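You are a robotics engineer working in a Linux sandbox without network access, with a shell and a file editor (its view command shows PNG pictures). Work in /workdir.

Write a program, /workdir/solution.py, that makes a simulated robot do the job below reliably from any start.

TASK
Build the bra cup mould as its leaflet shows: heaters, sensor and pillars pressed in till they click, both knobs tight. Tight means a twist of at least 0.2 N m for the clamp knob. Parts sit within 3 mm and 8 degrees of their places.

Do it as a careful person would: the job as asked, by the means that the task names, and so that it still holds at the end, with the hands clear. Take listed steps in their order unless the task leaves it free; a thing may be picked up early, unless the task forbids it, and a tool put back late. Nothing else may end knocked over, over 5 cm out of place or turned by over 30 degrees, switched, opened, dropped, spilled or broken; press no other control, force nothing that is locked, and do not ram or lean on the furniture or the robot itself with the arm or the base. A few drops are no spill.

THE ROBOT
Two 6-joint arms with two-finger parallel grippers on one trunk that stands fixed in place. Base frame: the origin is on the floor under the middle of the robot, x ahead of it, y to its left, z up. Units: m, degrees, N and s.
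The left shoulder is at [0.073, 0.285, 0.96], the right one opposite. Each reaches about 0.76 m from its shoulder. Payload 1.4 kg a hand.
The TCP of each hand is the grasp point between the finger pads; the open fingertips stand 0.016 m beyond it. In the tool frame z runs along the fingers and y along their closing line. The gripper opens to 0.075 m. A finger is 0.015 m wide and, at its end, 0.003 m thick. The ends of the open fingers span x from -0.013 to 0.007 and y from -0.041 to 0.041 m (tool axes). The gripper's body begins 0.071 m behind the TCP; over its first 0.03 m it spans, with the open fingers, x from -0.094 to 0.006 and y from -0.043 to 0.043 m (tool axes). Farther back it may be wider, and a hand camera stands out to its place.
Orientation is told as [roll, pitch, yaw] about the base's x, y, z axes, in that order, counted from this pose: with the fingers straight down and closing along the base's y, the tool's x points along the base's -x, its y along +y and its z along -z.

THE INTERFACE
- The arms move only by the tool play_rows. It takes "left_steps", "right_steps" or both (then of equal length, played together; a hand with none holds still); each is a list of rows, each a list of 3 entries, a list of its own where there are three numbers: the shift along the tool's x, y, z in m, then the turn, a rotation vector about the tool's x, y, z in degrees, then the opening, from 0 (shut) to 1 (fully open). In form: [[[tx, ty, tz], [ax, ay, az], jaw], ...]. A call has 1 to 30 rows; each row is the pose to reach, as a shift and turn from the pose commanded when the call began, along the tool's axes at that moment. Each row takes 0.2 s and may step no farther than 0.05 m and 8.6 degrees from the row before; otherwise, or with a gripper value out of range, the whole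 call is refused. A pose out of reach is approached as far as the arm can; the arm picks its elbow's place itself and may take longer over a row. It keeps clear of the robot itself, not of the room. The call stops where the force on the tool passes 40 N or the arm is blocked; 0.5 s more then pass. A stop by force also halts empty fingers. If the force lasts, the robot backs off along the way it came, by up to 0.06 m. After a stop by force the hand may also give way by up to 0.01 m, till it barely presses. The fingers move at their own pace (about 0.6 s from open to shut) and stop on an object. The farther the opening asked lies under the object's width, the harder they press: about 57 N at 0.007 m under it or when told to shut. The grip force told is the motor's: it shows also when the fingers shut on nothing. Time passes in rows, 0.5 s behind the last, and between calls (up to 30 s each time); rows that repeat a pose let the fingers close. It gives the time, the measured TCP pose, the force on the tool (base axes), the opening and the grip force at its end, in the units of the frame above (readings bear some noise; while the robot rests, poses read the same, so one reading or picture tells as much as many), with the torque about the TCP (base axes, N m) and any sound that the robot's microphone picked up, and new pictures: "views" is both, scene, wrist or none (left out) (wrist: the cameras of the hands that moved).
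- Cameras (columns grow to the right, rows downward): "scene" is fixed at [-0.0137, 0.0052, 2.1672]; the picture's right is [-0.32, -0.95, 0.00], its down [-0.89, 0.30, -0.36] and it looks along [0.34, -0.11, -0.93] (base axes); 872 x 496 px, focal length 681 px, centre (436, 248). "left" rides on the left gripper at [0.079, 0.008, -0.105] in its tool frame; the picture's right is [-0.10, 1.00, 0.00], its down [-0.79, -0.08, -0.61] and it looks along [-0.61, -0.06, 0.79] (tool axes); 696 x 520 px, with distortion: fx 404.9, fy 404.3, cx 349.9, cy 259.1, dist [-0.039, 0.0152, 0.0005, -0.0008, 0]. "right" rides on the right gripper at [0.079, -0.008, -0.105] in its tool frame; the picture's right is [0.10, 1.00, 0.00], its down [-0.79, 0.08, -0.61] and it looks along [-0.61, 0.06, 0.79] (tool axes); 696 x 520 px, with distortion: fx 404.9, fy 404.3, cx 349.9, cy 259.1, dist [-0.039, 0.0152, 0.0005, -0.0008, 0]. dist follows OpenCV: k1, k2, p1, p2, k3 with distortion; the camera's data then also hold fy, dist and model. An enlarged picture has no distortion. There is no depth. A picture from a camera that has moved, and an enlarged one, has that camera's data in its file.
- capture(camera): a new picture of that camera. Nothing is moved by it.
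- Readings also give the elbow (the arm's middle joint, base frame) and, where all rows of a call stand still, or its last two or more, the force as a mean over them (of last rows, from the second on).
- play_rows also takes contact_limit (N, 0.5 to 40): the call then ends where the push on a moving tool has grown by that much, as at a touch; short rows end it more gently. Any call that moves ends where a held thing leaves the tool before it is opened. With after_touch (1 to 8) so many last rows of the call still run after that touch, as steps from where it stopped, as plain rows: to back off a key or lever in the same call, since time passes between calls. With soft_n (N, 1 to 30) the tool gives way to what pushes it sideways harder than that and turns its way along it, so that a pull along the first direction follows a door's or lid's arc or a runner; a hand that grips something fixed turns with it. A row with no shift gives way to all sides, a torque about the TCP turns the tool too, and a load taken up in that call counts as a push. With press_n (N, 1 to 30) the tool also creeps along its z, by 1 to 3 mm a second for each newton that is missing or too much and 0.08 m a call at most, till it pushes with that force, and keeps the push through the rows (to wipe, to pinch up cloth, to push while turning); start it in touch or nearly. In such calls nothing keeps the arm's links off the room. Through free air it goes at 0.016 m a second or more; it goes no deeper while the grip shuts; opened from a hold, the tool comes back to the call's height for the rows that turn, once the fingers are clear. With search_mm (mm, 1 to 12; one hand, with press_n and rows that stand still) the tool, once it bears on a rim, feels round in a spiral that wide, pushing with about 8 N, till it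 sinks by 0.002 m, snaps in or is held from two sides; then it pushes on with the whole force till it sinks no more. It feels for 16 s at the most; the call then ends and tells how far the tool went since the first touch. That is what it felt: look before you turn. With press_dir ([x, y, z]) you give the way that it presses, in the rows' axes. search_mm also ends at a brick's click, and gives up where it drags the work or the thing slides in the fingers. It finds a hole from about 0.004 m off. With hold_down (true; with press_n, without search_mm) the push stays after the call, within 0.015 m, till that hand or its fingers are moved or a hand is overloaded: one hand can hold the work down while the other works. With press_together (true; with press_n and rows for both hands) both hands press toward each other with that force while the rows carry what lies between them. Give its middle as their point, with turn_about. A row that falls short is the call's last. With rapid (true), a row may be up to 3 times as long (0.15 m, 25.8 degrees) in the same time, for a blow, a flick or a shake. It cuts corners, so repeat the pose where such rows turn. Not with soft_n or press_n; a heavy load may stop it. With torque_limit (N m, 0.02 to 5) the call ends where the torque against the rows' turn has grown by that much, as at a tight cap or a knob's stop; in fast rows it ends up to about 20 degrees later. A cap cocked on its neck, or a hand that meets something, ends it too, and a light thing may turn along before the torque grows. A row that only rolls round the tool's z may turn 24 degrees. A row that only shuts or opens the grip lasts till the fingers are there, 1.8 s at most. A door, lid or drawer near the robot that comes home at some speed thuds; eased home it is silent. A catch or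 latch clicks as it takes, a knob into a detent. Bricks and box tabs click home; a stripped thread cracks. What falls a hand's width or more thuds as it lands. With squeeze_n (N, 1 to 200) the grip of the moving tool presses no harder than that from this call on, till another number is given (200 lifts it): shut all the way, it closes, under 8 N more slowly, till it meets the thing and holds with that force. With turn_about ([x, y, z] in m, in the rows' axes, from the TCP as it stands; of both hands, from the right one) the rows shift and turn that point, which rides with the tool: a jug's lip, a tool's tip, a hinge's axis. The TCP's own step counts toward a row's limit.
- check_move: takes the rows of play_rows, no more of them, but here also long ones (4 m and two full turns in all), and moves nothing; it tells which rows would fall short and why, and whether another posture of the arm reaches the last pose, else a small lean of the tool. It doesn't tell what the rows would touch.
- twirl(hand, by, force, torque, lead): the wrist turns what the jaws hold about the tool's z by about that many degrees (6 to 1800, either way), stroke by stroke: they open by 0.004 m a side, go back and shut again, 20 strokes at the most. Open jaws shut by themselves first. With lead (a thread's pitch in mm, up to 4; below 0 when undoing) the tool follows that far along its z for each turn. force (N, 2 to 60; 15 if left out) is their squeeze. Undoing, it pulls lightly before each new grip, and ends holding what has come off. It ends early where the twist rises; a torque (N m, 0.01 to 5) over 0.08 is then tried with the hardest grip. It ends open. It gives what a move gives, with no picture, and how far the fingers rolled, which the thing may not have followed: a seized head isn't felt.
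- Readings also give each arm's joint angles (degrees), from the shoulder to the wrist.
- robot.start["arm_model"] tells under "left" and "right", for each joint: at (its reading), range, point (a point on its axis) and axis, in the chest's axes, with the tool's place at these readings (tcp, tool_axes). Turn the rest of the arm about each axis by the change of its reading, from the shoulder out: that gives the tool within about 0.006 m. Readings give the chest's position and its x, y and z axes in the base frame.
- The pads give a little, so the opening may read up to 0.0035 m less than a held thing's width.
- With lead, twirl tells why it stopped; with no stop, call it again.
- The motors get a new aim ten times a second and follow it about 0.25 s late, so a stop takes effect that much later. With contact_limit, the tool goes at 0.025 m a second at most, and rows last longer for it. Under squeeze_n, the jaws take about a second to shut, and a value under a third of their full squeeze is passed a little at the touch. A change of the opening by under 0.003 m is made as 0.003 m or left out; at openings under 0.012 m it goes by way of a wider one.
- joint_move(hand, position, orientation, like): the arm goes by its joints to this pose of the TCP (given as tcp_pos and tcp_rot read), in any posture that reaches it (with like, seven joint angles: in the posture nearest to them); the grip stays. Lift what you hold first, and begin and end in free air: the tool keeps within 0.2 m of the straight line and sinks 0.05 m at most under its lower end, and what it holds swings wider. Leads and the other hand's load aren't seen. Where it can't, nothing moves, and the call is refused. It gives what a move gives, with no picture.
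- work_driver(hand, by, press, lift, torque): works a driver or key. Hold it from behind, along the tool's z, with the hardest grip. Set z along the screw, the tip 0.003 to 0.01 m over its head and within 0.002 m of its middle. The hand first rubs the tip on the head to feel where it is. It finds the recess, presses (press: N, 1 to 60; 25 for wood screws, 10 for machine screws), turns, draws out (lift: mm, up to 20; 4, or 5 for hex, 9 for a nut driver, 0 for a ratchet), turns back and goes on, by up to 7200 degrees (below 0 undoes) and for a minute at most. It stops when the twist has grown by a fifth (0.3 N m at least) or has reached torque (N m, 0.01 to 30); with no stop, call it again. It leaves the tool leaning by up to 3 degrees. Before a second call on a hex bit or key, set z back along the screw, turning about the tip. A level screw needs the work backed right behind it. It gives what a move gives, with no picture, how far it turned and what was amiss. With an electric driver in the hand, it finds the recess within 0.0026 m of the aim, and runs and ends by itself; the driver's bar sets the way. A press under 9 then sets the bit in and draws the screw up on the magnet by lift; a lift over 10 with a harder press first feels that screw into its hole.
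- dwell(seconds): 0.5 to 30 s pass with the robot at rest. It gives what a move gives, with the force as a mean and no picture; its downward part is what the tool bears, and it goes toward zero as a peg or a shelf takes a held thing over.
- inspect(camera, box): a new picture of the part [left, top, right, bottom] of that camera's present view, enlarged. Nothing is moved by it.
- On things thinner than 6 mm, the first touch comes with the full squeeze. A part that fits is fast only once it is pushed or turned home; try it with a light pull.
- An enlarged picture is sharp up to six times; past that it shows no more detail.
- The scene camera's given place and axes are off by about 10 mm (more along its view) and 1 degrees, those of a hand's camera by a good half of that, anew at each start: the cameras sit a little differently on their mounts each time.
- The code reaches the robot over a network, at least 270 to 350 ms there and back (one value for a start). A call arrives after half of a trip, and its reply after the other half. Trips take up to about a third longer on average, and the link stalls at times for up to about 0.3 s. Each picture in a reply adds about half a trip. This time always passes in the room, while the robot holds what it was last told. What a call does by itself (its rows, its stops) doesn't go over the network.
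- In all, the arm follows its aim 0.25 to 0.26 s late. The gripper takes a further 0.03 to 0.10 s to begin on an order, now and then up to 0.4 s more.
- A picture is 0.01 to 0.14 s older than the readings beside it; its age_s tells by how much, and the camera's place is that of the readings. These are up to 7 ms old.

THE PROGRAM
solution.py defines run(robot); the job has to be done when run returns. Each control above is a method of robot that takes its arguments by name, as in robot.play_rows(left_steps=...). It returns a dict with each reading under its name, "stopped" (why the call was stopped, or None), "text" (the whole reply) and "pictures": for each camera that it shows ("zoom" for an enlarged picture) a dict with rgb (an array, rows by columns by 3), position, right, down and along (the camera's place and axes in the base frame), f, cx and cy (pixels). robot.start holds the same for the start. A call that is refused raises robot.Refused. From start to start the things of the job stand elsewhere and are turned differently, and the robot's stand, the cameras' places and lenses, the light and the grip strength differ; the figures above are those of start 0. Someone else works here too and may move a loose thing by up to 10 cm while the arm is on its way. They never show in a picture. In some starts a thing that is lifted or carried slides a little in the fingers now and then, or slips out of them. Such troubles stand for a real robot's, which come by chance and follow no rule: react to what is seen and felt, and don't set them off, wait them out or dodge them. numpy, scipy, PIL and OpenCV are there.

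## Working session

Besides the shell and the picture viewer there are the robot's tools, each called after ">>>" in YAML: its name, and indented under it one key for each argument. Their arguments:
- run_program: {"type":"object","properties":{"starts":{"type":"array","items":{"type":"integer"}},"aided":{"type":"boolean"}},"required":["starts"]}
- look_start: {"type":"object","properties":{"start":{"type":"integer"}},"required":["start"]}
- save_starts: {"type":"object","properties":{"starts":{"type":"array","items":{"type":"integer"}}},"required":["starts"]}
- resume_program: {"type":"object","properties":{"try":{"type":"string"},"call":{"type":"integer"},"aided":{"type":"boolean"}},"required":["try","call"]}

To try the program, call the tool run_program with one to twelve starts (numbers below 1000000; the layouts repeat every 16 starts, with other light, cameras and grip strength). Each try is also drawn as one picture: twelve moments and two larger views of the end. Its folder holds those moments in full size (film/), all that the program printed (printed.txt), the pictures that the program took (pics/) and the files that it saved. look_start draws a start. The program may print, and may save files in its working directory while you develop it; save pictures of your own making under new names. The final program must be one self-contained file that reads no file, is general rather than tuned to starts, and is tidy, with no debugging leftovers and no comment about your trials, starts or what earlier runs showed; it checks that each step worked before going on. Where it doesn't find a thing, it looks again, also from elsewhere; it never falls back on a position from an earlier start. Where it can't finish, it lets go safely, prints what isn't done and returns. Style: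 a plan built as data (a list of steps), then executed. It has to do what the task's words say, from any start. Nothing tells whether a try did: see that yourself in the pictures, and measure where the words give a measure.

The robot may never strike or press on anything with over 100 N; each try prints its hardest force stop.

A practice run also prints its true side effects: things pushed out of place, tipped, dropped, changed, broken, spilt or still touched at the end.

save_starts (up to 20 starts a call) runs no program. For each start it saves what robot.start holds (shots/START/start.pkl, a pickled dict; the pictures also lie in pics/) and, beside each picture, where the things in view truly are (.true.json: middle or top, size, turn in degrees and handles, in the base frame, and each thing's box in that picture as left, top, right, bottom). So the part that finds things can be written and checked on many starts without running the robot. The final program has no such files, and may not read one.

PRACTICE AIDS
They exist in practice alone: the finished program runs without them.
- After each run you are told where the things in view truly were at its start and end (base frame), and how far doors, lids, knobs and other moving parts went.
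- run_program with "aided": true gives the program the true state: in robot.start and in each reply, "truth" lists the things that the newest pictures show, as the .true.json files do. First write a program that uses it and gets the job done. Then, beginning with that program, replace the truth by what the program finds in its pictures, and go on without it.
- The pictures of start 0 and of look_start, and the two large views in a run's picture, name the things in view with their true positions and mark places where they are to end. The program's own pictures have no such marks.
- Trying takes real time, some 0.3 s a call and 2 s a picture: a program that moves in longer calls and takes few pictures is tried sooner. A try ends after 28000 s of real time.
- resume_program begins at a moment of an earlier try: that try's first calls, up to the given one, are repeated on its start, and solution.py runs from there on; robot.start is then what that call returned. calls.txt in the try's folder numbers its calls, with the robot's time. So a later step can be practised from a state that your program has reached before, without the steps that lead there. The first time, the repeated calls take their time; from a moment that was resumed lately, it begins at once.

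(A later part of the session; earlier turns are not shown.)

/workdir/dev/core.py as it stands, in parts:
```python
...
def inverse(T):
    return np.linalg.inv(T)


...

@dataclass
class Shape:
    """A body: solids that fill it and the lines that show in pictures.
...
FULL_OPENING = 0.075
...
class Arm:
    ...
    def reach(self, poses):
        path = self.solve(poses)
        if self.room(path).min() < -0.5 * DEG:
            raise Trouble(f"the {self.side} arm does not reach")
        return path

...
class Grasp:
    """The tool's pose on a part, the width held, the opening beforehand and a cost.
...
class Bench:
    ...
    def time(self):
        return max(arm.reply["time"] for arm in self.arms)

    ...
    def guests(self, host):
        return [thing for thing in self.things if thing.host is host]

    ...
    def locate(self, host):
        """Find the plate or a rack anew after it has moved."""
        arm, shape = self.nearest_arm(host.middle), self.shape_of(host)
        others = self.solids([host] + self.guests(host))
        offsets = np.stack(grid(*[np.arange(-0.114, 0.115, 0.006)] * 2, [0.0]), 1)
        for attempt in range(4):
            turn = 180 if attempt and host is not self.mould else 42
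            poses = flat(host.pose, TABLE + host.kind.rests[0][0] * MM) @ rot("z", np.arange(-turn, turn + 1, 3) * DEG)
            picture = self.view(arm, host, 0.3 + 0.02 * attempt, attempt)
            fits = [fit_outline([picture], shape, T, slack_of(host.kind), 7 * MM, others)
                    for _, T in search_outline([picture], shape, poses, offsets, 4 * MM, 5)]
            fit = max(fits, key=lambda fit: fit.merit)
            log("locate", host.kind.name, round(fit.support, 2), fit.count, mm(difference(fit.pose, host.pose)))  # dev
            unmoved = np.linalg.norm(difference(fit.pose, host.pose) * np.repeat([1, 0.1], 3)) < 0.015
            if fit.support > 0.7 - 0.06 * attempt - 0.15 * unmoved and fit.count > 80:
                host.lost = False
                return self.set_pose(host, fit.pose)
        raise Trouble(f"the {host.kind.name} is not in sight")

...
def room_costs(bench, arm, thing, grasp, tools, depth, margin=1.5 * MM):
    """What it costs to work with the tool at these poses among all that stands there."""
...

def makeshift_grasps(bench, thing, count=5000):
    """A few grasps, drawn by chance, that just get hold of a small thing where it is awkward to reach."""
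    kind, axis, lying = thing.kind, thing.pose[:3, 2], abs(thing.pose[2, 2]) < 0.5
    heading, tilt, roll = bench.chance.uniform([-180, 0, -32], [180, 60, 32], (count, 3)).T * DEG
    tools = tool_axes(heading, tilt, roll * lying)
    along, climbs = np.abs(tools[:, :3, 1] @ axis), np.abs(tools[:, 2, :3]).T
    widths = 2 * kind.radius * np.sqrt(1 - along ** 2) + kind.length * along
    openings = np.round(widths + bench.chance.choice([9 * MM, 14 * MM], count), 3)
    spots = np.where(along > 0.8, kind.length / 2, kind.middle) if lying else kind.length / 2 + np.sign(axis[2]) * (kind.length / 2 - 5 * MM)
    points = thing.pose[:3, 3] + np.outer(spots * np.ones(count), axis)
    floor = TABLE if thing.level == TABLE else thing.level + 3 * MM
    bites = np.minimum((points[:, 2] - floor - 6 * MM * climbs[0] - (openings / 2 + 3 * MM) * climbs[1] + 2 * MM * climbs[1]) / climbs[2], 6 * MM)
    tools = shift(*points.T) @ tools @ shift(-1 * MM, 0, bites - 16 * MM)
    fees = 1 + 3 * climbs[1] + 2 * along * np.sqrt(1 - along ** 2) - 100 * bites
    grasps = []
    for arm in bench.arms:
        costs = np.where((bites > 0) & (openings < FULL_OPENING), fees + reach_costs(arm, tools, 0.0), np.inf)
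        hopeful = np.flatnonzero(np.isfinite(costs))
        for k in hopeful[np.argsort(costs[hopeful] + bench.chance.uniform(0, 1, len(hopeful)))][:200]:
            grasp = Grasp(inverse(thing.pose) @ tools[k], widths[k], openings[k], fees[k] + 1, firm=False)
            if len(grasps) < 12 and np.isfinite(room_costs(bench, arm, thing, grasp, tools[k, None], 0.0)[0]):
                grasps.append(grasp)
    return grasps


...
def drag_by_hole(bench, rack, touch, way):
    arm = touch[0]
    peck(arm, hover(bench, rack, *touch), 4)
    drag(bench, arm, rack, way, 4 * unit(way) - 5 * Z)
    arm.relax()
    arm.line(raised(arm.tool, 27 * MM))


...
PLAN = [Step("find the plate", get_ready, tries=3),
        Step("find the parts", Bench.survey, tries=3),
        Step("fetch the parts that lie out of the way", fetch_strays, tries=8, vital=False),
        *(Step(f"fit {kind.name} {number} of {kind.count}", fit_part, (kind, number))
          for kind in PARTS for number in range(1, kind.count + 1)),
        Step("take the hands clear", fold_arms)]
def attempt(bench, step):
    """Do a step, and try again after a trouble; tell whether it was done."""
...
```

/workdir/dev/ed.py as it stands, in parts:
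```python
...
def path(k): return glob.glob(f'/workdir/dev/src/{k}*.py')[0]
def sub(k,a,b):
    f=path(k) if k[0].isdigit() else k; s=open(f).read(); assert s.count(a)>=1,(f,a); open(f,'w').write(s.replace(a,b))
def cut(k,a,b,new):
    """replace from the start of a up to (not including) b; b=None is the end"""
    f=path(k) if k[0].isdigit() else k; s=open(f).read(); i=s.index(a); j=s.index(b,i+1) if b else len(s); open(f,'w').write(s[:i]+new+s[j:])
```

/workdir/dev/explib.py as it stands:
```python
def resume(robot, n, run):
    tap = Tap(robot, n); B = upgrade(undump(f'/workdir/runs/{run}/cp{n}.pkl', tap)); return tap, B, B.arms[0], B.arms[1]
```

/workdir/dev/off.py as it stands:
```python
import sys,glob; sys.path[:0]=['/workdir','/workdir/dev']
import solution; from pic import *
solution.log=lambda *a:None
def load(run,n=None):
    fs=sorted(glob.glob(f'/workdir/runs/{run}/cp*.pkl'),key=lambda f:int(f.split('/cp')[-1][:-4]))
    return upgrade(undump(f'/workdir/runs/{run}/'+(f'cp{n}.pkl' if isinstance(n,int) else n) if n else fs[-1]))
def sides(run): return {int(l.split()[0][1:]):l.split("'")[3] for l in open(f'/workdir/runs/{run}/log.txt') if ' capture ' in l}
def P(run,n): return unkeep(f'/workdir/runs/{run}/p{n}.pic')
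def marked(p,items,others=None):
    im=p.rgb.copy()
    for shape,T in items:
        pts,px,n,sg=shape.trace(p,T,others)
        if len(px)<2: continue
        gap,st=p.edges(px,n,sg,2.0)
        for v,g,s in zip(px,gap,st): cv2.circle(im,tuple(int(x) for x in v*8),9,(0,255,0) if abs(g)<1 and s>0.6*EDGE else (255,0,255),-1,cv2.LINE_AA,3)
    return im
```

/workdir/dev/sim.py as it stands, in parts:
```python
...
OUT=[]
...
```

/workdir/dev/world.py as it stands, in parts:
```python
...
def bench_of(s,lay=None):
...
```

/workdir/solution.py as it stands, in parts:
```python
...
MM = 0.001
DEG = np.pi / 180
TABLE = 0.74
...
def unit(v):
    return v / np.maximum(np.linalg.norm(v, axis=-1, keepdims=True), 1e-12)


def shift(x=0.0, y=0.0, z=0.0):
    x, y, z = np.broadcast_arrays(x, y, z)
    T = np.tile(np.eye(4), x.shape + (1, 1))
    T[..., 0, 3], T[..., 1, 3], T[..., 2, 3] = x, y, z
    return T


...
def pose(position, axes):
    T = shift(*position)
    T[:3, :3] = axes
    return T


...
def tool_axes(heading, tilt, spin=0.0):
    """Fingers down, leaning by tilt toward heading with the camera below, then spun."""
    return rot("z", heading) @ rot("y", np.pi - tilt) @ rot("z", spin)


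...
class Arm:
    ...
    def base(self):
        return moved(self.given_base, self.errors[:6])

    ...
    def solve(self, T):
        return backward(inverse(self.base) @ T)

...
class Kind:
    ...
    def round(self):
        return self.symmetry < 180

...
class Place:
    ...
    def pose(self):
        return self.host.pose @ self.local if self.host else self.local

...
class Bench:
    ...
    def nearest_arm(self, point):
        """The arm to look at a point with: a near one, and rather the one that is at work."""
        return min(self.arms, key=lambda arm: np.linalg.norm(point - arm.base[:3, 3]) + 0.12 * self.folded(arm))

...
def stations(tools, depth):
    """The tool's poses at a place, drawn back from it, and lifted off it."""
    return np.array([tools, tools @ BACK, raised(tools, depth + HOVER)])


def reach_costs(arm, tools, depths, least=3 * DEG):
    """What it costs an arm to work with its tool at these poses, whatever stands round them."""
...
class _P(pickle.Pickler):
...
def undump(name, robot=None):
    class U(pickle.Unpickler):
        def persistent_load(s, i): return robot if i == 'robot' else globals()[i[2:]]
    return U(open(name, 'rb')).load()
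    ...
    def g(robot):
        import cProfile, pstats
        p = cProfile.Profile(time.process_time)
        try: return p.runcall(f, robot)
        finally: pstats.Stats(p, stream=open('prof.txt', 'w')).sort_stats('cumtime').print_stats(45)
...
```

```bash
cd /workdir; grep -n "stray\|TROUBLE\|^plan\|^seize\|^room\|^drag" runs/052_start48/log.txt | cut -c1-220 | head -40; echo; grep -n "stray\|TROUBLE\|^seize" runs/049_start19/log.txt | cut -c1-200 | head -12;echo; grep -n "stray\|TROUBLE\|^seize" runs/048_start16/log.txt | cut -c1-200 | head -12; cat dev/sim.py | head -120; ls runs/052_start48
```

```text
192:stray heater [ 682. -595.  748.]
193:plan heater 5.8 18 0r43:0.6 26r43:0.6
194:room heater {'pillar3': -12, 'rack14': -9}
195:plan pillar 3.1 2 0r1:0.5 1r1:0.2
196:plan pillar 3.3 2 0r4:0.6 1r4:0.2
197:drag [-45.   0.   0.] gap -2.9 swept 0
209:seize pillar right miss [ 0.2  0.8 -0.7 -0.   0.2  0. ] tilt 29
212:dragged [-50.   1.   0.]
218:plan heater 7.2 22 0r39:1.7 26r39:0.2
227:seize heater right miss [ 0.1  0.6 -0.3  0.1 -0.1  0.2] tilt 52
232:TROUBLE 153 fetch the parts that lie out of the way : the right arm was stopped: stopped in row 9 (right hand): the held thing left the tool; the commanded pose is now the measured one @ fetch_strays>move_aside>move>
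246:stray heater [ 737. -447.  748.]
247:plan heater 6.6 10 0r39:0.9 30r39:0.6
248:room heater {'pillar1': 6}
249:room heater {}
254:plan heater 8.1 12 0r37:1.7 42r37:0.7
262:seize heater right miss [-0.8 -1.9 -2.4 -0.   0.1  0.2] tilt 52
264:TROUBLE 170 fetch the parts that lie out of the way : the fingers missed the heater @ fetch_strays>move_aside>move>carry>seize
279:stray heater [ 753. -445.  748.]
280:TROUBLE 178 fetch the parts that lie out of the way : no grasp takes a heater to its place @ fetch_strays>move_aside>move>make_room
293:stray heater [ 753. -446.  748.]
294:TROUBLE 184 fetch the parts that lie out of the way : no grasp takes a heater to its place @ fetch_strays>move_aside>move>make_room
307:stray heater [ 754. -446.  748.]
308:TROUBLE 190 fetch the parts that lie out of the way : no grasp takes a heater to its place @ fetch_strays>move_aside>move>make_room
321:stray heater [ 754. -444.  748.]
322:TROUBLE 196 fetch the parts that lie out of the way : no grasp takes a heater to its place @ fetch_strays>move_aside>move>make_room
335:stray heater [ 754. -445.  748.]
336:TROUBLE 202 fetch the parts that lie out of the way : no grasp takes a heater to its place @ fetch_strays>move_aside>move>make_room
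349:stray heater [ 754. -445.  748.]
350:TROUBLE 208 fetch the parts that lie out of the way : no grasp takes a heater to its place @ fetch_strays>move_aside>move>make_room
370:plan pillar 3.1 2 0r1:0.2 1r1:0.4
371:plan pillar 3.4 2 0r1:0.5 1r1:0.4
372:plan pillar 3.6 4 0r1:0.7 1r1:0.4
373:plan pillar 3.1 2 0r1:0.2 1r1:0.4
378:TROUBLE 219 fit pillar 1 of 4 : the rack is not where it was @ fit_part>move>carry>approach>recheck
390:plan pillar 3.5 2 0r1:0.2 1r1:0.4
391:plan pillar 3.8 6 0r4:0.6 1r4:0.6
392:plan pillar 3.8 6 0r4:0.6 1r4:0.6
393:plan pillar 3.5 2 0r1:0.3 1r1:0.4
406:seize pillar right miss [-0.6  0.1 -0.4  0.3  0.1  0.2] tilt 15

162:stray heater [ 720. -451.  748.]
178:seize heater right miss [ 1.3 -0.9  1.2  0.   0.1  0.3] tilt 46
180:TROUBLE 128 fetch the parts that lie out of the way : the fingers missed the heater @ fetch_strays>move_aside>move>carry>seize
200:stray heater [ 726. -443.  748.]
217:seize heater right miss [ 0.7 -2.8 -1.3  0.5 -0.1 -0.5] tilt 55
246:seize heater right miss [ 1.7  1.  -1.4 -0.1  0.1 -0.5] tilt 53
291:seize heater right miss [ 1.  -0.7 -0.4  0.2  0.3  0.1] tilt 0
315:seize heater right miss [-0.4 -2.2 -6.2  0.4  0.1  0.5] tilt 32
382:seize heater left miss [ 1.3  0.4 -0.   0.2 -0.  -0. ] tilt 45
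425:seize heater right miss [-1.4  0.1  1.8  0.1 -0.3  0. ] tilt 30
449:seize heater right miss [ 0.4  0.3 -0.3  0.   0.2  0.2] tilt 53
522:seize sensor right miss [ 1.5  2.4 -0.5 -0.   0.3 -0.5] tilt 0

153:stray heater [ 735. -447.  748.]
171:seize pillar right miss [-2.  -1.1 -0.2 -0.  -0.3  0.2] tilt 15
191:seize heater right miss [-0.3 -2.4 -0.8  0.3 -0.2  0.1] tilt 50
203:stray heater [ 681. -596.  748.]
216:seize heater right miss [ 0.   3.  -2.1 -0.3 -0.1  0.1] tilt 50
232:TROUBLE 162 fit heater 1 of 4 : the heater is not where it was @ fit_part>move>carry>approach
253:seize heater right miss [ 0.4 -0.1  0.6  0.   0.2  0. ] tilt 53
302:seize heater right miss [ 0.1  0.5  0.6 -0.   0.1  0.1] tilt 45
335:seize heater right miss [ 2.2 -0.4  1.5  0.5  0.1 -0.1] tilt 0
373:seize heater right miss [-0.4 -0.5  0.   0.1  0.   0.2] tilt 32
420:seize heater right miss [-1.2 -0.3  0.2 -0.  -0.4  0.2] tilt 25
444:seize heater right miss [-2.9 -0.7  0.3  0.2 -0.   0.2] tilt 25
"""offline planning run: things are teleported, but routes and views are planned"""
import sys; sys.path[:0]=['/workdir/dev']
from world import *
import solution as S
OUT=[]
def goto(B,arm,qs,opening):
    for q in qs[:6]:
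        if route(arm,arm.joints,q,B.obstacles(arm),laden_balls(arm,opening),B.chance) is not None:
            for _ in range(3): arm.motors=arm.motors+q-arm.joints; arm.command=arm.motors.copy()
            return
    raise Trouble('no free way')
def steer(B,arm,goals,opening): goto(B,arm,goals,opening); arm.opening=arm.width=opening
def to(arm,T): q=arm.reach(T); arm.motors=q.copy(); arm.command=q.copy()
ROUTES=True
def fake_carry(B,leg):
    t,arm=leg.thing,leg.arm; tool=t.pose@leg.spin@leg.grasp.pose
    if ROUTES:
        B.view(arm,t,0.17+t.kind.size,like=arm.reach(tool@BACK)); B.travel(arm,[arm.reach(tool@BACK)],leg.grasp.opening)
        to(arm,raised(tool,sunk_depth(t)+HOVER)); arm.held,arm.grasp,arm.width=t,leg.grasp,leg.grasp.width; arm.opening=0.0
        try: B.travel(arm,[lookout(B,arm,leg.place)])
        finally: arm.held=None
        to(arm,leg.place.tool(leg.grasp)@BACK); arm.width=arm.opening=leg.grasp.opening
    t.pose,t.host=leg.place.pose,leg.place.host
    if leg.last and t.host is B.mould: t.done=True
    w={None:'t',PLATE:'P' if t.done else 'p',RACK:'r',DIE_RACK:'d'}[t.host and t.host.kind]
    OUT.append(f"{t.kind.name[:2]}{arm.side[0] if leg.grasp.firm else arm.side[0].upper()}>{w}"+(f'({leg.cost:.0f})' if leg.cost>5.5 and leg.last or leg.cost>11 else ''))
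    if t.kind is KNOB and t.done: OUT.append(f'[{len(plan_strokes(B,t)[2])}]')
    return leg.last
def fake_drag(B,r,leg,way):
    B.set_pose(r,dragged(r.pose,leg.thing.middle,way)); OUT.append(f'DRAG{(way[:2]/MM).round()}')
def fake_rub(B,r,touch,way):
    B.set_pose(r,dragged(r.pose,(touch[1]@shift(z=.016))[:3,3],way)); OUT.append(f'RUB{(way[:2]/MM).round()}')
S.carry=fake_carry; S.drag_by_pillar=fake_drag; S.drag_by_hole=fake_rub; Bench.locate=lambda *a:None; Bench.steer=steer; Bench.look=lambda *a:None; S.recover=lambda B:setattr(B,'troubled',False)
def note(B,step,e): OUT.append(f'!![{step.name}: {e}]'); dump(B,f'/workdir/tmp/fail{B.name}.pkl')
S.note_trouble=note; S.print=lambda *a:None
def random_layout(seed):
    g=np.random.default_rng(seed); L=LAY[seed%16]; things=[(k,T) for k,T in L['things'] if not k.small]; B=bench_of(seed,dict(L,things=things))
    for k in (HEATER,SENSOR,SPRING,KNOB):
        for _ in range(k.count):
            for _ in range(999):
                o=LAY[g.integers(16)]; c=[T for kk,T in o['things'] if kk.small]; p=(L['plate']@inverse(o['plate'])@c[g.integers(len(c))])[:3,3]+g.normal(size=3)*.03
                t=Thing(k,shift(*p[:2],TABLE)@rot('z',g.uniform(0,7))@rest_pose(*k.rests[0]))
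                if B.on_table(p[None],.02)[0] and min(np.linalg.norm(t.middle[:2]-a.base[:2,3]) for a in B.arms)<.705 and (B.solids()+box((0,.3),(-.21,.21),(0,.1)).at(L['leaflet'])).distance(skin(t.solids)).min()>.008: break
            B.things.append(t); things.append((k,t.pose))
    return dict(L,things=things)
def play(s):
    OUT.clear(); B=bench_of(s,random_layout(s) if s>=16 else None); B.name=s; t0=time.time(); ok=True
    for step in PLAN[2:]:
        if not S.attempt(B,replace(step,tries=2)): ok=False; break
    o=' '.join(OUT)
    import re
    print(s,rss(),"MB","ok" if ok else "FAIL",len([x for x in OUT if '>' in x]),'legs',f'{time.time()-t0:.0f}s',re.sub(r'\b(pi|di|sp)[rl]>P ','',o+' '),flush=True)
if __name__=='__main__':
    if 'v' in sys.argv: S.log=print
    if 'q' in sys.argv: ROUTES=False
    for s in sys.argv[1:]:
        if s.isdigit(): play(int(s))
aim239.pkl
aim264.pkl
aim288.pkl
aim307.pkl
calls.txt
cp130.pkl
cp208.pkl
cp251.pkl
cp276.pkl
cp298.pkl
cp319.pkl
cp51.pkl
end153.pkl
end170.pkl
end178.pkl
end184.pkl
end190.pkl
end196.pkl
end202.pkl
end208.pkl
end219.pkl
film
film.png
log.txt
p100.pic
p102.pic
p105.pic
p109.pic
p114.pic
p116.pic
p118.pic
p12.pic
p120.pic
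p122.pic
p124.pic
p126.pic
p128.pic
p130.pic
p133.pic
p135.pic
p143.pic
p145.pic
p147.pic
p15.pic
p158.pic
p160.pic
p163.pic
p165.pic
p176.pic
p178.pic
p18.pic
p182.pic
p184.pic
p188.pic
p190.pic
p194.pic
p196.pic
p200.pic
p202.pic
p206.pic
p208.pic
p21.pic
p212.pic
p214.pic
p216.pic
p219.pic
p223.pic
p225.pic
p227.pic
p230.pic
p232.pic
p24.pic
p240.pic
p241.pic
p253.pic
p255.pic
p26.pic
p265.pic
p266.pic
p278.pic
p28.pic
p280.pic
p289.pic
p290.pic
p300.pic
p302.pic
p308.pic
p309.pic
p321.pic
p329.pic
p33.pic
p331.pic
p333.pic
p340.pic
p342.pic
p349.pic
p36.pic
p38.pic
p41.pic
p43.pic
p45.pic
p47.pic
p49.pic
p51.pic
p53.pic
p56.pic
p59.pic
p61.pic
p63.pic
p65.pic
p67.pic
p69.pic
p7.pic
p72.pic
p74.pic
p77.pic
p80.pic
p82.pic
p84.pic
p89.pic
p9.pic
p93.pic
p95.pic
p97.pic
pics
printed.txt
solution.py
truth.pkl
```

```bash
cd /workdir; cat dev/src/30_arm.py | head -190; cat dev/ed.py; cat dev/world.py | head -60
```

```text
# ------------------------------------------------------------------ the arms

SHOULDER, UPPER_ARM, FOREARM, WRIST, HAND_LENGTH, HAND_OFFSET = 0.02, 0.264, 0.2522, 0.074, 0.1663, 0.044
ELBOW_BEND = 13.76 * DEG
JOINT_RANGE = np.array([[-146, -86.8, 4, -86.8, -86.8, -116.8], [171, 116.8, 174, 86.8, 86.8, 116.8]]) * DEG
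STIFFNESS = np.array([80.0, 80.0, 80.0, 10.0, 10.0, 10.0])
FRICTION = np.array([0.24, 0.85, 0.6, 0.4, 0.46, 0.42]) * DEG
AIM_NOISE = 0.35 * DEG
GEAR_GIVE = np.array([0.05, 0.07, 0.03, 0.4, 0.2, 0.0]) * DEG
GEAR_PLAY = np.array([0.2, 0.0, 0.0, 0.08, 0.07, 0.07]) * DEG
PLAY_TORQUE = np.array([0.2, 0.2, 0.2, 0.04, 0.04, 0.04])
LINK_MASSES = np.array([1.24, 0.85, 0.46, 0.35, 0.55])
# How far off may be: the base's place and turn, the joint zeros, the camera's place and turn.
ERROR_SIZES = np.repeat([20 * MM, 1.5 * DEG, 3 * DEG, 3 * DEG, 7 * MM, 0.4 * DEG], 3)
FULL_OPENING = 0.075
FOLDED = np.array([0, -40, 100, 76, 0, 0]) * DEG


def link_frames(q):
    """Frames at the shoulder, the elbow, the two wrist joints and the TCP, in the arm's base."""
    q = np.moveaxis(q, -1, 0)
    shoulder = rot("z", q[0]) @ shift(SHOULDER) @ rot("y", q[1])
    elbow = shoulder @ shift(z=UPPER_ARM) @ rot("y", q[2] - ELBOW_BEND)
    pitch = elbow @ shift(z=FOREARM) @ rot("y", q[3] + ELBOW_BEND)
    yaw = pitch @ shift(z=WRIST) @ rot("x", q[4])
    return shoulder, elbow, pitch, yaw, yaw @ rot("z", q[5]) @ shift(HAND_OFFSET, 0, HAND_LENGTH)


def forward(q):
    return link_frames(q)[-1]


def backward(T):
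    """Joint angles for TCP poses in the arm's base; not a number where out of reach."""
    wrist = (T @ shift(-HAND_OFFSET, 0, -HAND_LENGTH))[..., :3, 3]
    heading = np.arctan2(wrist[..., 1], wrist[..., 0])
    turned = rot("z", -heading) @ T
    pitch = np.arctan2(turned[..., 0, 2], turned[..., 2, 2]) % (2 * np.pi)
    yaw = -np.arcsin(np.clip(turned[..., 1, 2], -1, 1))
    rolled = rot("x", -yaw) @ rot("y", -pitch) @ turned
    out = np.hypot(wrist[..., 0], wrist[..., 1]) - SHOULDER - WRIST * np.sin(pitch)
    up = wrist[..., 2] - WRIST * np.cos(pitch)
    cosine = (out ** 2 + up ** 2 - UPPER_ARM ** 2 - FOREARM ** 2) / (2 * UPPER_ARM * FOREARM)
    bend = np.arccos(np.where(np.abs(cosine) < 1, cosine, np.nan))
    lift = np.arctan2(out, up) - np.arctan2(FOREARM * np.sin(bend), UPPER_ARM + FOREARM * np.cos(bend))
    return np.stack([heading, lift, bend + ELBOW_BEND, pitch - lift - bend - ELBOW_BEND, yaw,
                     np.arctan2(rolled[..., 1, 0], rolled[..., 0, 0])], -1)


def joint_axes(q):
    """A point on each joint's axis, the axes, and the TCP pose."""
    shoulder, elbow, pitch, yaw, tcp = link_frames(q)
    points = np.array([np.zeros(3)] + [T[:3, 3] for T in (shoulder, elbow, pitch, yaw, yaw)])
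    return points, np.array([Z, shoulder[:3, 1], elbow[:3, 1], pitch[:3, 1], yaw[:3, 0], yaw[:3, 2]]), tcp


def jacobian(q):
    points, axes, tcp = joint_axes(q)
    return np.c_[np.cross(axes, tcp[:3, 3] - points), axes].T


def holding_torque(q):
    """The torques with which the motors bear the arm's own weight."""
    p, axes, tcp = joint_axes(q)
    centres = np.array([(p[1] + p[2]) / 2, 0.45 * p[2] + 0.55 * p[3], 0.2 * p[3] + 0.8 * p[4], p[4],
                        p[4] + tcp[:3, :3] @ [0.005, 0, 0.085]])
    arms = np.cross(centres[None] - p[:, None], 9.81 * Z) * LINK_MASSES[:, None]
    return np.triu(np.einsum("jmk,jk->jm", arms, axes), -1).sum(1)


def gear_slip(q, command):
    """How far the links trail what the motors read."""
    torque = STIFFNESS * (command - q) + holding_torque(q)
    return GEAR_GIVE * torque + GEAR_PLAY * np.tanh(torque / PLAY_TORQUE)


class Arm:
    """One arm: its calibrated kinematics, and moves that allow for its friction and softness.

    Joint angles are those of the links; only `motors` and `command` are as the motors read them.
    """

    def __init__(self, robot, side):
        self.robot, self.side = robot, side
        self.sign = 1 if side == "right" else -1
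        self.mirror = np.array([self.sign, 1, 1, 1, self.sign, self.sign])
        self.limits = np.sort(JOINT_RANGE * self.mirror, 0)
        self.given_base = shift(0.06, -0.3 * self.sign, 0.96)
        self.errors, self.views = np.zeros(18), []
        self.read(robot.start)
        self.given_mount = inverse(self.given_base @ forward(self.motors)) @ given_place(robot.start["pictures"][side])
        self.command = self.motors.copy()
        self.opening = FULL_OPENING
        self.lags = np.array([-FRICTION, FRICTION])
        self.rising = np.ones(6, bool)
        self.rest, self.table_tone = FOLDED, np.zeros(3)
        self.held = self.grasp = self.seized = self.origin = None
        self.loaded = self.lost = False
        self.heard = ""

    def read(self, reply):
        angles = np.delete(reply[self.side + "_joint angles"], 2) - np.array([0, 0, 0, 0, 90, 0])
        axes = Rotation.from_euler("xyz", reply[self.side + "_tcp_rot"], degrees=True).as_matrix()
        tcp = pose(reply[self.side + "_tcp_pos"], axes) @ rot("y", np.pi)
        self.motors = np.nanmean([angles * DEG * self.mirror, backward(inverse(self.given_base) @ tcp)], 0)
        self.width = reply[self.side + "_width"]
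        self.reply = reply

    def call(self, control, **arguments):
        try:
            self.read(getattr(self.robot, control)(**arguments))
        except self.robot.Refused as refusal:
            raise Trouble(f"the {self.side} arm refused a move: {refusal}") from refusal
        self.heard += str(self.reply.get("heard") or "")
        return self.reply

    @property
    def base(self):
        return moved(self.given_base, self.errors[:6])

    @property
    def joints(self):
        return self.motors + self.errors[6:12] - gear_slip(self.motors, self.command)

    @property
    def tool(self):
        return self.base @ forward(self.joints)

    @property
    def mount(self):
        return moved(self.given_mount, self.errors[12:])

    def solve(self, T):
        return backward(inverse(self.base) @ T)

    def room(self, q):
        """The least angle left to a joint's limit; below zero where out of reach."""
        motors = q - self.errors[6:12]
        room = np.minimum(motors - self.limits[0], self.limits[1] - motors)
        room[..., 2] = np.minimum(room[..., 2], np.minimum(q[..., 2], motors[..., 2]) - ELBOW_BEND - 12 * DEG)
        return np.nan_to_num(room.min(-1), nan=-1.0)

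    def calibrate(self, place):
        """Refit the arm's errors, given where its camera truly is now."""
        self.views.append((self.motors - gear_slip(self.motors, self.command), place))
        joints, places = map(np.array, zip(*self.views))

        def misfit(sizes):
            errors = sizes * ERROR_SIZES
            camera = moved(self.given_base, errors[:6]) @ forward(joints + errors[6:12]) @ moved(self.given_mount, errors[12:])
            off = difference(camera @ shift(z=0.2), places @ shift(z=0.2))
            return np.r_[(off / np.repeat([0.5 * MM, 0.12 * DEG], 3)).ravel(), sizes]

        self.errors = least_squares(misfit, self.errors / ERROR_SIZES, loss="soft_l1", f_scale=2.0).x * ERROR_SIZES

    def resync(self):
        """Make the commanded pose known again, by an absolute move to where the arm is."""
        T = self.given_base @ forward(self.motors)
        angles = Rotation.from_matrix((T @ rot("y", np.pi))[:3, :3]).as_euler("xyz", degrees=True)
        command = self.motors.copy()
        with contextlib.suppress(Trouble):
            self.call("joint_move", hand=self.side, position=T[:3, 3].tolist(), orientation=angles.tolist())
            self.command, self.lost = command, False

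    def send(self, commands, **options):
        """Play motor commands as rows, split where they are too long."""
        steps, last, longest = [], self.command, np.array([0.045, 8 * DEG]) * (3 if options.get("rapid") else 1)
        for command in np.clip(commands, self.limits[0] + 0.3 * DEG, self.limits[1] - 0.3 * DEG):
            command[2] = max(command[2], ELBOW_BEND + 4 * DEG)
            for count in range(1, 80):
                part = np.linspace(last, command, count + 1)
                poses = forward(part)
                twists = difference(poses[1:], poses[:-1])
                if (np.linalg.norm(twists.reshape(-1, 2, 3), axis=2) < longest).all():
                    break
            steps += list(part[1:])
            last = command
        while steps:
            twists = difference(inverse(forward(self.command)) @ forward(np.array(steps[:30])), np.eye(4))
            rows = [[t[:3].tolist(), (t[3:] / DEG).tolist(), self.opening / FULL_OPENING]
                    for t in itertools.takewhile(lambda t: np.linalg.norm(t[3:]) < 160 * DEG, twists)]
            self.call("play_rows", **{self.side + "_steps": rows}, **options)
            self.command, steps = steps[len(rows) - 1], steps[len(rows):]
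            if self.reply["stopped"] or "short by" in self.reply["text"]:
                self.command, self.lost = self.motors.copy(), True
                raise Trouble(f"the {self.side} arm was stopped: {self.reply['stopped'] or 'out of reach'}")

    def burden(self, q):
        """The wrench with which the tool bears what it carries."""
        if not self.loaded:
import glob
def path(k): return glob.glob(f'/workdir/dev/src/{k}*.py')[0]
def sub(k,a,b):
    f=path(k) if k[0].isdigit() else k; s=open(f).read(); assert s.count(a)>=1,(f,a); open(f,'w').write(s.replace(a,b))
def cut(k,a,b,new):
    """replace from the start of a up to (not including) b; b=None is the end"""
    f=path(k) if k[0].isdigit() else k; s=open(f).read(); i=s.index(a); j=s.index(b,i+1) if b else len(s); open(f,'w').write(s[:i]+new+s[j:])
"""offline benches from true layouts"""
import sys; sys.path[:0]=['/workdir/dev']
from off import *
import copy
LAY=undump('/workdir/tmp/layouts.pkl')
def bench_of(s,lay=None):
    L=lay or LAY[s%16]; B=load('046_start6')
    for a in B.arms:
        a.errors=a.errors*0; a.rest=watching_posture(a,L['plate'][:3,3]); a.motors=a.rest.copy(); a.command=a.rest.copy(); a.held=None; a.lost=False; a.width=a.opening=FULL_OPENING
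    B.mould=Thing(PLATE,flat(L['plate'],PLATE_TOP),sure=True,done=True); B.things=[B.mould]; B.table=B.mould.pose
    B.leaflet=LEAFLET.solids.at(L['leaflet']); B.front=(inverse(flat(B.table,TABLE))@L['leaflet'])[0,3]-LEAFLET_SETBACK
    for k,T in L['things']:
        t=Thing(k,T,2.0,sure=True); B.things.append(t)
        if k is RACK: B.things+=[Thing(PILLAR,p.pose,2.0,t,sure=True) for p in B.seats(t,PILLAR)]
    B.left_end=.5; B.rack_home=B.loose(RACK)[0].pose
    for t in B.loose(FRAME)+B.loose(DIE): B.left_end=max(B.left_end,apply(inverse(B.table),skin(t.solids))[:,1].max())
    spots=np.stack(grid(np.arange(0.1,1.1,0.015),np.arange(-1.0,0.7,0.015),[TABLE]),1)
    B.spots=spots[B.on_table(spots,-0.03)&(B.leaflet.distance(spots)>0.005)]
    B.bare=np.where(B.on_table(B.spots)&(B.solids().distance(B.spots+.012*Z)>.004),1.,-1.)
    B.chance=np.random.default_rng(s)
    return B
if __name__=='__main__':
    from top import top
    sheet([(s,top(bench_of(int(s)),k=330)[:,30:-20]) for s in sys.argv[1:]],4)
```

```bash
cd /workdir; cat dev/x.sh; dev/x.sh 20 >/dev/null; cat > tmp/sk.py <<'E'
import sys; sys.path[:0]=['/workdir/dev']
from world import *
import solution as S
def study(B,t):
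    kind=t.kind; axis=t.pose[:3,2]
    arm=B.nearest_arm(t.middle); rad=unit((t.middle-arm.base[:3,3])*[1,1,0])
    print(kind.name,(t.middle/MM).round(),'r',round(np.linalg.norm((t.middle-arm.base[:3,3])[:2]),3),'axis vs radial',round(np.arctan2(np.cross(rad,axis)[2],rad@axis)/DEG),'err',(arm.errors[6:12]/DEG).round(1))
    n=200000; g=np.random.default_rng(0)
    heading,tilt,roll=g.uniform([-180,0,-32],[180,63,32],(n,3)).T*DEG
    tools=tool_axes(heading,tilt,roll)
    along,climbs=np.abs(tools[:,:3,1]@axis),np.abs(tools[:,2,:3]).T
    widths=2*kind.radius*np.sqrt(1-along**2)+kind.length*along
    openings=widths+9*MM
    spots=np.where(along>0.8,kind.length/2,kind.middle)
    points=t.pose[:3,3]+np.outer(spots,axis)
    bites=np.minimum((points[:,2]-TABLE-6*MM*climbs[0]-(openings/2+3*MM)*climbs[1]+2*MM*climbs[1])/climbs[2],6*MM)
    tools=shift(*points.T)@tools@shift(-1*MM,0,bites-16*MM)
    sk=np.arcsin(along)/DEG
    for least in (3,1,0):
        c=np.where(bites>0,reach_costs(arm,tools,0.0,least*DEG),np.inf); ok=np.isfinite(c)
        print(' least',least,np.histogram(sk[ok],np.arange(0,91,10))[0], 'min skew',sk[ok].min().round() if ok.any() else None,'max',sk[ok].max().round() if ok.any() else None)
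        if least==3 and ok.any():
            k=np.flatnonzero(ok)[sk[ok].argmin()]; print('   best',(np.array([heading[k],tilt[k],roll[k]])/DEG).round(),'bite',round(bites[k]/MM,1),(arm.solve(stations(tools[k],0.0))/DEG).round())
for f in sys.argv[1:]:
    B=undump(f); B=B if isinstance(B,Bench) else B[0]
    for t in B.things:
        if t.kind.small and not t.host and min(np.linalg.norm((t.middle-a.base[:3,3])[:2]) for a in B.arms)>.655: study(B,t)
E
ls runs/049_start19/*.pkl runs/049_start32/cp* runs/051_start48/cp* | grep cp; python3 tmp/sk.py runs/052_start48/cp130.pkl
```

```text
#!/bin/bash
cd /workdir && cat dev/explib.py dev/exp$1.py > tmp/e.py && python3 dev/build.py tmp/e.py && python3 -m py_compile solution.py && echo built
runs/049_start19/cp115.pkl
runs/049_start19/cp159.pkl
runs/049_start19/cp186.pkl
runs/049_start19/cp242.pkl
runs/049_start19/cp268.pkl
runs/049_start19/cp335.pkl
runs/049_start19/cp381.pkl
runs/049_start19/cp404.pkl
runs/049_start19/cp426.pkl
runs/049_start19/cp443.pkl
runs/049_start19/cp465.pkl
runs/049_start19/cp487.pkl
runs/049_start19/cp49.pkl
runs/049_start19/cp511.pkl
runs/049_start19/cp533.pkl
runs/049_start19/cp555.pkl
runs/049_start19/cp577.pkl
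runs/049_start19/cp599.pkl
runs/049_start19/cp624.pkl
runs/049_start19/cp827.pkl
runs/049_start19/cp907.pkl
runs/049_start19/cp908.pkl
runs/049_start32/cp129.pkl
runs/049_start32/cp188.pkl
runs/049_start32/cp212.pkl
runs/049_start32/cp256.pkl
runs/049_start32/cp291.pkl
runs/049_start32/cp331.pkl
runs/049_start32/cp371.pkl
runs/049_start32/cp396.pkl
runs/049_start32/cp421.pkl
runs/049_start32/cp440.pkl
runs/049_start32/cp52.pkl
runs/051_start48/cp138.pkl
runs/051_start48/cp251.pkl
runs/051_start48/cp309.pkl
runs/051_start48/cp50.pkl
sensor [ 700. -472.  746.] r 0.663 axis vs radial 103 err [-0.  -0.3  0.5  0.3 -2.8  2.6]
 least 3 [  0   0   1 103 182 240 361 499 512] min skew 29.0 max 90.0
   best [-62.  59.   2.] bite 1.4 [[-6. 85. 32. 21. 45. 40.]
 [-2. 71. 52. 18. 48. 44.]
 [-6. 82. 33. 23. 45. 40.]]
 least 1 [  0   0   1 110 185 245 376 518 524] min skew 29.0 max 90.0
 least 0 [  0   0   1 111 189 248 379 525 531] min skew 29.0 max 90.0
heater [ 682. -595.  748.] r 0.688 axis vs radial 65 err [-0.  -0.3  0.5  0.3 -2.8  2.6]
 least 3 [  0   0  34 136 217 316 310 364 382] min skew 21.0 max 90.0
   best [ 13.  59. -10.] bite 0.1 [[-33.  85.  33.  14. -37. -38.]
 [-36.  69.  58.   7. -40. -41.]
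 [-33.  82.  34.  16. -37. -38.]]
 least 1 [  0   0  39 151 224 324 319 376 396] min skew 21.0 max 90.0
 least 0 [  0   0  42 160 225 330 323 388 403] min skew 21.0 max 90.0
heater [ 737. -447.  748.] r 0.693 axis vs radial 151 err [-0.  -0.3  0.5  0.3 -2.8  2.6]
 least 3 [398 307 343 268 241  83   3   0   0] min skew 0.0 max 63.0
   best [-33.  51.  13.] bite 1.8 [[-9. 83. 33. 16. 18. 28.]
 [-7. 64. 62.  6. 19. 29.]
 [-9. 80. 33. 18. 18. 28.]]
 least 1 [427 317 355 275 248  89   5   0   0] min skew 0.0 max 63.0
 least 0 [450 332 358 277 251  91   5   0   0] min skew 0.0 max 63.0
```

```bash
cd /workdir; cat > tmp/ed1.py <<'E'
import sys; sys.path[:0]=['/workdir/dev']
from ed import *
cut('70','def makeshift_grasps','@dataclass\nclass Leg','''def makeshift_grasps(bench, thing, count=12000):
    """A few grasps, drawn by chance, that just get hold of a small thing where it is awkward to reach.

    A rod may squirt from fingers that close askew, so such grasps count only where no others are in reach, or after setbacks.
    """
    kind, axis, lying = thing.kind, thing.pose[:3, 2], abs(thing.pose[2, 2]) < 0.5
    heading, tilt, roll = bench.chance.uniform([-180, 0, -32], [180, 60, 32], (count, 3)).T * DEG
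    tools = tool_axes(heading, tilt, roll * lying)
    along, climbs = np.minimum(np.abs(tools[:, :3, 1] @ axis), 1), np.abs(tools[:, 2, :3]).T
    widths = 2 * kind.radius * np.sqrt(1 - along ** 2) + kind.length * along
    openings = np.round(widths + bench.chance.choice([9 * MM, 14 * MM], count), 3)
    spots = np.where(along > 0.8, kind.length / 2, kind.middle) if lying else kind.length / 2 + np.sign(axis[2]) * (kind.length / 2 - 5 * MM)
    points = thing.pose[:3, 3] + np.outer(spots * np.ones(count), axis)
    floor = TABLE if thing.level == TABLE else thing.level + 3 * MM
    bites = np.minimum((points[:, 2] - floor - 6 * MM * climbs[0] - (openings / 2 + 3 * MM) * climbs[1] + 2 * MM * climbs[1]) / climbs[2], 6 * MM)
    tools = shift(*points.T) @ tools @ shift(-1 * MM, 0, bites - 16 * MM)
    skews = np.minimum(np.arcsin(along), np.arccos(along))
    fees = 1 + 3 * climbs[1] + 3 * skews - 100 * bites
    costs = np.where((bites > 0) & (openings < FULL_OPENING), [fees + reach_costs(arm, tools, 0.0) for arm in bench.arms], np.inf)
    costs[:, skews > np.sort(skews[np.isfinite(costs).any(0)])[:12].max(initial=15 * DEG) + 10 * DEG * bench.setbacks] = np.inf
    grasps = []
    for arm, arm_costs in zip(bench.arms, costs):
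        hopeful = np.flatnonzero(np.isfinite(arm_costs))
        for k in hopeful[np.argsort(arm_costs[hopeful] + bench.chance.uniform(0, 1, len(hopeful)))][:200]:
            grasp = Grasp(inverse(thing.pose) @ tools[k], widths[k], openings[k], fees[k] + 1, firm=False)
            if len(grasps) < 12 and np.isfinite(room_costs(bench, arm, thing, grasp, tools[k, None], 0.0)[0]):
                grasps.append(grasp)
    return grasps


''')
sub('82','4 * unit(way) - 5 * Z','2 * unit(way) - 5 * Z')
sub('60','turn = 180 if attempt and host is not self.mould else 42','turn = 180 if attempt and host is not self.mould and self.guests(host) else 42')
E
python3 tmp/ed1.py; dev/x.sh 20; cat > tmp/sim2.py <<'E'
import sys; sys.path[:0]=['/workdir/dev']
import sim
from sim import *
_c=S.carry
def fc(B,leg):
    t=leg.thing
    if not leg.grasp.firm:
        tool=t.pose@leg.spin@leg.grasp.pose
        OUT.append(f'<sk{np.arcsin(min(1,abs(tool[:3,1]@t.pose[:3,2])))/DEG:.0f} t{np.arccos(-tool[2,2])/DEG:.0f} ro{np.arcsin(tool[2,1])/DEG:.0f}>')
    return _c(B,leg)
S.carry=fc; sim.ROUTES=False
for f in sys.argv[1:]:
  for seed in (0,1):
    OUT.clear()
    if f.isdigit(): B=bench_of(int(f))
    else: B=undump(f)
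    B.chance=np.random.default_rng(seed); B.name=0; t0=time.time(); ok=True
    for step in PLAN[2:]:
        if not S.attempt(B,replace(step,tries=4)): ok=False; break
    import re
    print(f,ok,f'{time.time()-t0:.0f}s',re.sub(r'\b(pi|di|sp)[rl]>P ','',' '.join(OUT)+' '),flush=True)
    if f.isdigit(): break
E
(timeout 560 python3 tmp/sim2.py runs/052_start48/cp130.pkl runs/051_start48/cp138.pkl runs/049_start32/cp129.pkl runs/049_start19/cp115.pkl 0 1 2 3 > tmp/s1.txt 2>&1 &  timeout 560 python3 tmp/sim2.py 4 5 6 7 8 9 10 11 12 13 14 15 > tmp/s2.txt 2>&1; wait); cat tmp/s1.txt tmp/s2.txt
```

```text
2984 lines
built
runs/052_start48/cp130.pkl True 70s DRAG[-32.   0.] <sk85 t51 ro5> heR>t(7) !![fetch the parts that lie out of the way: no grasp takes a heater to its place] !![fetch the parts that lie out of the way: no grasp takes a heater to its place] pir>t(10) <sk31 t50 ro6> heR>t(10) her>P her>r(11) her>P her>t her>P(6) <sk89 t27 ro-0> heR>t her>P(6) <sk78 t42 ro-3> seR>t(13) ser>P knr>t frl>t frr>P knr>P [20] knr>P [20] 
runs/052_start48/cp130.pkl True 59s DRAG[-32.   0.] <sk83 t53 ro3> heR>t(7) !![fetch the parts that lie out of the way: no grasp takes a heater to its place] !![fetch the parts that lie out of the way: no grasp takes a heater to its place] pir>t(10) <sk30 t51 ro5> heR>t(10) her>P her>r(11) her>P her>t her>P(6) <sk90 t31 ro-0> heR>t her>P(6) <sk79 t44 ro3> seR>t(13) ser>P knr>t frl>t frr>P knr>P [20] knr>P [20] 
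runs/051_start48/cp138.pkl True 66s pir>t(8) <sk77 t47 ro7> heR>t(8) !![fetch the parts that lie out of the way: no grasp takes a heater to its place] !![fetch the parts that lie out of the way: no grasp takes a heater to its place] DRAG[-32.   0.] pir>r <sk32 t52 ro1> heR>t(9) her>P her>r her>P her>P(8) her>t her>P <sk76 t45 ro-0> seR>t(12) ser>P frr>P(6) knr>P [20] knr>P [20] 
runs/051_start48/cp138.pkl True 50s DRAG[-32.   0.] <sk88 t51 ro-1> heR>t(6) !![fetch the parts that lie out of the way: no grasp takes a heater to its place] !![fetch the parts that lie out of the way: no grasp takes a heater to its place] <sk23 t49 ro9> heR>t(10) her>P her>p her>P her>P(8) her>t her>P <sk77 t44 ro3> seR>t(11) ser>P frr>P(6) knr>P [20] knr>P [20] 
runs/049_start32/cp129.pkl True 75s !![fetch the parts that lie out of the way: no grasp takes a heater to its place] !![fetch the parts that lie out of the way: no grasp takes a heater to its place] DRAG[-32.   0.] pir>t(9) <sk34 t50 ro-3> heR>t(9) <sk33 t54 ro-5> heR>t(9) her>P her>r her>P her>P(8) her>t her>P <sk83 t42 ro1> seR>t(12) ser>P frr>P(6) knr>P [20] knr>P [20] 
runs/049_start32/cp129.pkl True 82s !![fetch the parts that lie out of the way: no grasp takes a heater to its place] DRAG[-28.  16.] pir>t(9) <sk25 t52 ro8> heR>t(9) pir>r <sk80 t51 ro6> heR>t(7) her>P her>r her>P her>P(8) her>t her>P <sk89 t42 ro1> seR>t(12) ser>P frr>P(6) knr>P [20] knr>P [20] 
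runs/049_start19/cp115.pkl True 27s <sk14 t53 ro-8> heR>t(9) her>P(7) her>t her>P(6) hel>P(7) <sk78 t31 ro-1> heR>t(12) her>P ser>t ser>P frl>P knr>P [20] knr>P [20] 
runs/049_start19/cp115.pkl True 31s pir>t(9) <sk77 t45 ro5> heR>t(7) her>P(7) her>t her>P(6) hel>P(7) <sk89 t31 ro-0> heR>t her>P ser>t ser>P frl>P knr>P [20] knr>P [20] 
0 True 61s !![fetch the parts that lie out of the way: no grasp takes a heater to its place] DRAG[-39.  22.] !![fetch the parts that lie out of the way: no grasp takes a heater to its place] <sk27 t52 ro7> heR>t(10) <sk77 t53 ro7> heR>t(9) her>P her>r her>P her>P(7) <sk88 t26 ro-2> heR>t her>P(6) <sk76 t44 ro-1> seR>t(13) ser>P(6) frr>P knr>P [20] knr>P [20] 
1 True 33s hel>t(11) hel>P(6) her>t her>P(7) her>t her>P(6) <sk89 t17 ro-0> heR>t her>P(6) ser>P pir>p <sk0 t41 ro0> spR>t frl>P knl>P [9] knr>P [20] 
4 True 23s hel>t hel>P(7) her>t her>P(6) her>t hel>P her>t her>P ser>t ser>P(6) pir>P(7) frl>P knr>P [6] knr>P [20] 
5 True 19s her>P(6) her>t her>P(7) her>t hel>P her>t(11) her>P(6) ser>t ser>P dir>P(6) <sk0 t42 ro4> spR>t frl>t frr>P knr>P [20] knr>P [20] 
6 True 29s her>t hel>P her>P(7) hel>t hel>P <sk84 t40 ro6> heR>t(13) her>P(6) <sk87 t16 ro1> seR>t ser>P frl>P knr>P [20] knr>P [20] 
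7 True 25s knr>t hel>P her>p her>P her>t her>P(6) <sk85 t20 ro-1> heR>t her>P <sk8 t22 ro-0> seR>t ser>P frl>P knr>P [20] knr>P [20] 
8 True 40s knl>t her>t hel>P her>P(6) <sk78 t42 ro3> heR>t(13) hel>P pir>t(9) pir>t(8) <sk2 t26 ro2> heR>t(13) her>P(8) sel>P pir>p frl>P knl>P [20] knl>P [20] 
9 True 38s DRAG[-39. -23.] pir>t(9) <sk86 t50 ro-0> heR>t her>p(13) her>P(6) her>t her>P(6) her>t her>P <sk87 t31 ro-1> heR>t her>P ser>t ser>P(6) pir>P(6) spr>P(7) <sk0 t54 ro0> spR>t frl>t frr>P knr>P [12] knr>P [20] 
10 True 49s <sk89 t32 ro0> heR>t her>t her>P her>r her>P her>t hel>P pir>t(8) <sk1 t36 ro12> heR>t(12) her>P(6) ser>t(12) ser>t ser>P frl>P knr>P [20] knr>P [20] 
11 True 26s her>t hel>P her>t her>P(6) <sk88 t7 ro-0> heR>t(14) her>t hel>P <sk3 t27 ro8> heR>t(12) her>P(6) ser>t ser>P pir>P(6) frl>P knr>P [17] knr>P [20] 
12 True 26s DRAG[-45.   0.] <sk85 t53 ro-2> heR>t(6) her>t her>P(6) her>t her>P(6) her>t her>P her>t her>P(6) ser>t ser>P frl>P knr>P [20] knr>P [20] 
13 True 19s hel>P(7) her>t her>P(6) her>t hel>P her>t her>P <sk85 t37 ro2> seR>t(13) ser>P(6) frl>P knr>P [20] knr>P [20] 
14 True 12s her>t(11) hel>P(6) her>t her>P(6) hel>P her>t her>P ser>P(7) pir>P(7) <sk0 t54 ro0> spR>t frl>P knr>P [6] knr>P [20] 
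15 False 207s !![fetch the parts that lie out of the way: no grasp takes a sensor to its place] !![fetch the parts that lie out of the way: no grasp takes a sensor to its place] !![fetch the parts that lie out of the way: no grasp takes a sensor to its place] !![fetch the parts that lie out of the way: no grasp takes a sensor to its place] her>t hel>P her>t her>P(6) <sk82 t24 ro-1> heR>t hel>P <sk88 t23 ro1> heR>t her>P !![fit sensor 1 of 1: no grasp takes a sensor to its place] !![fit sensor 1 of 1: no grasp takes a sensor to its place] !![fit sensor 1 of 1: no grasp takes a sensor to its place] !![fit sensor 1 of 1: no grasp takes a sensor to its place] 
```

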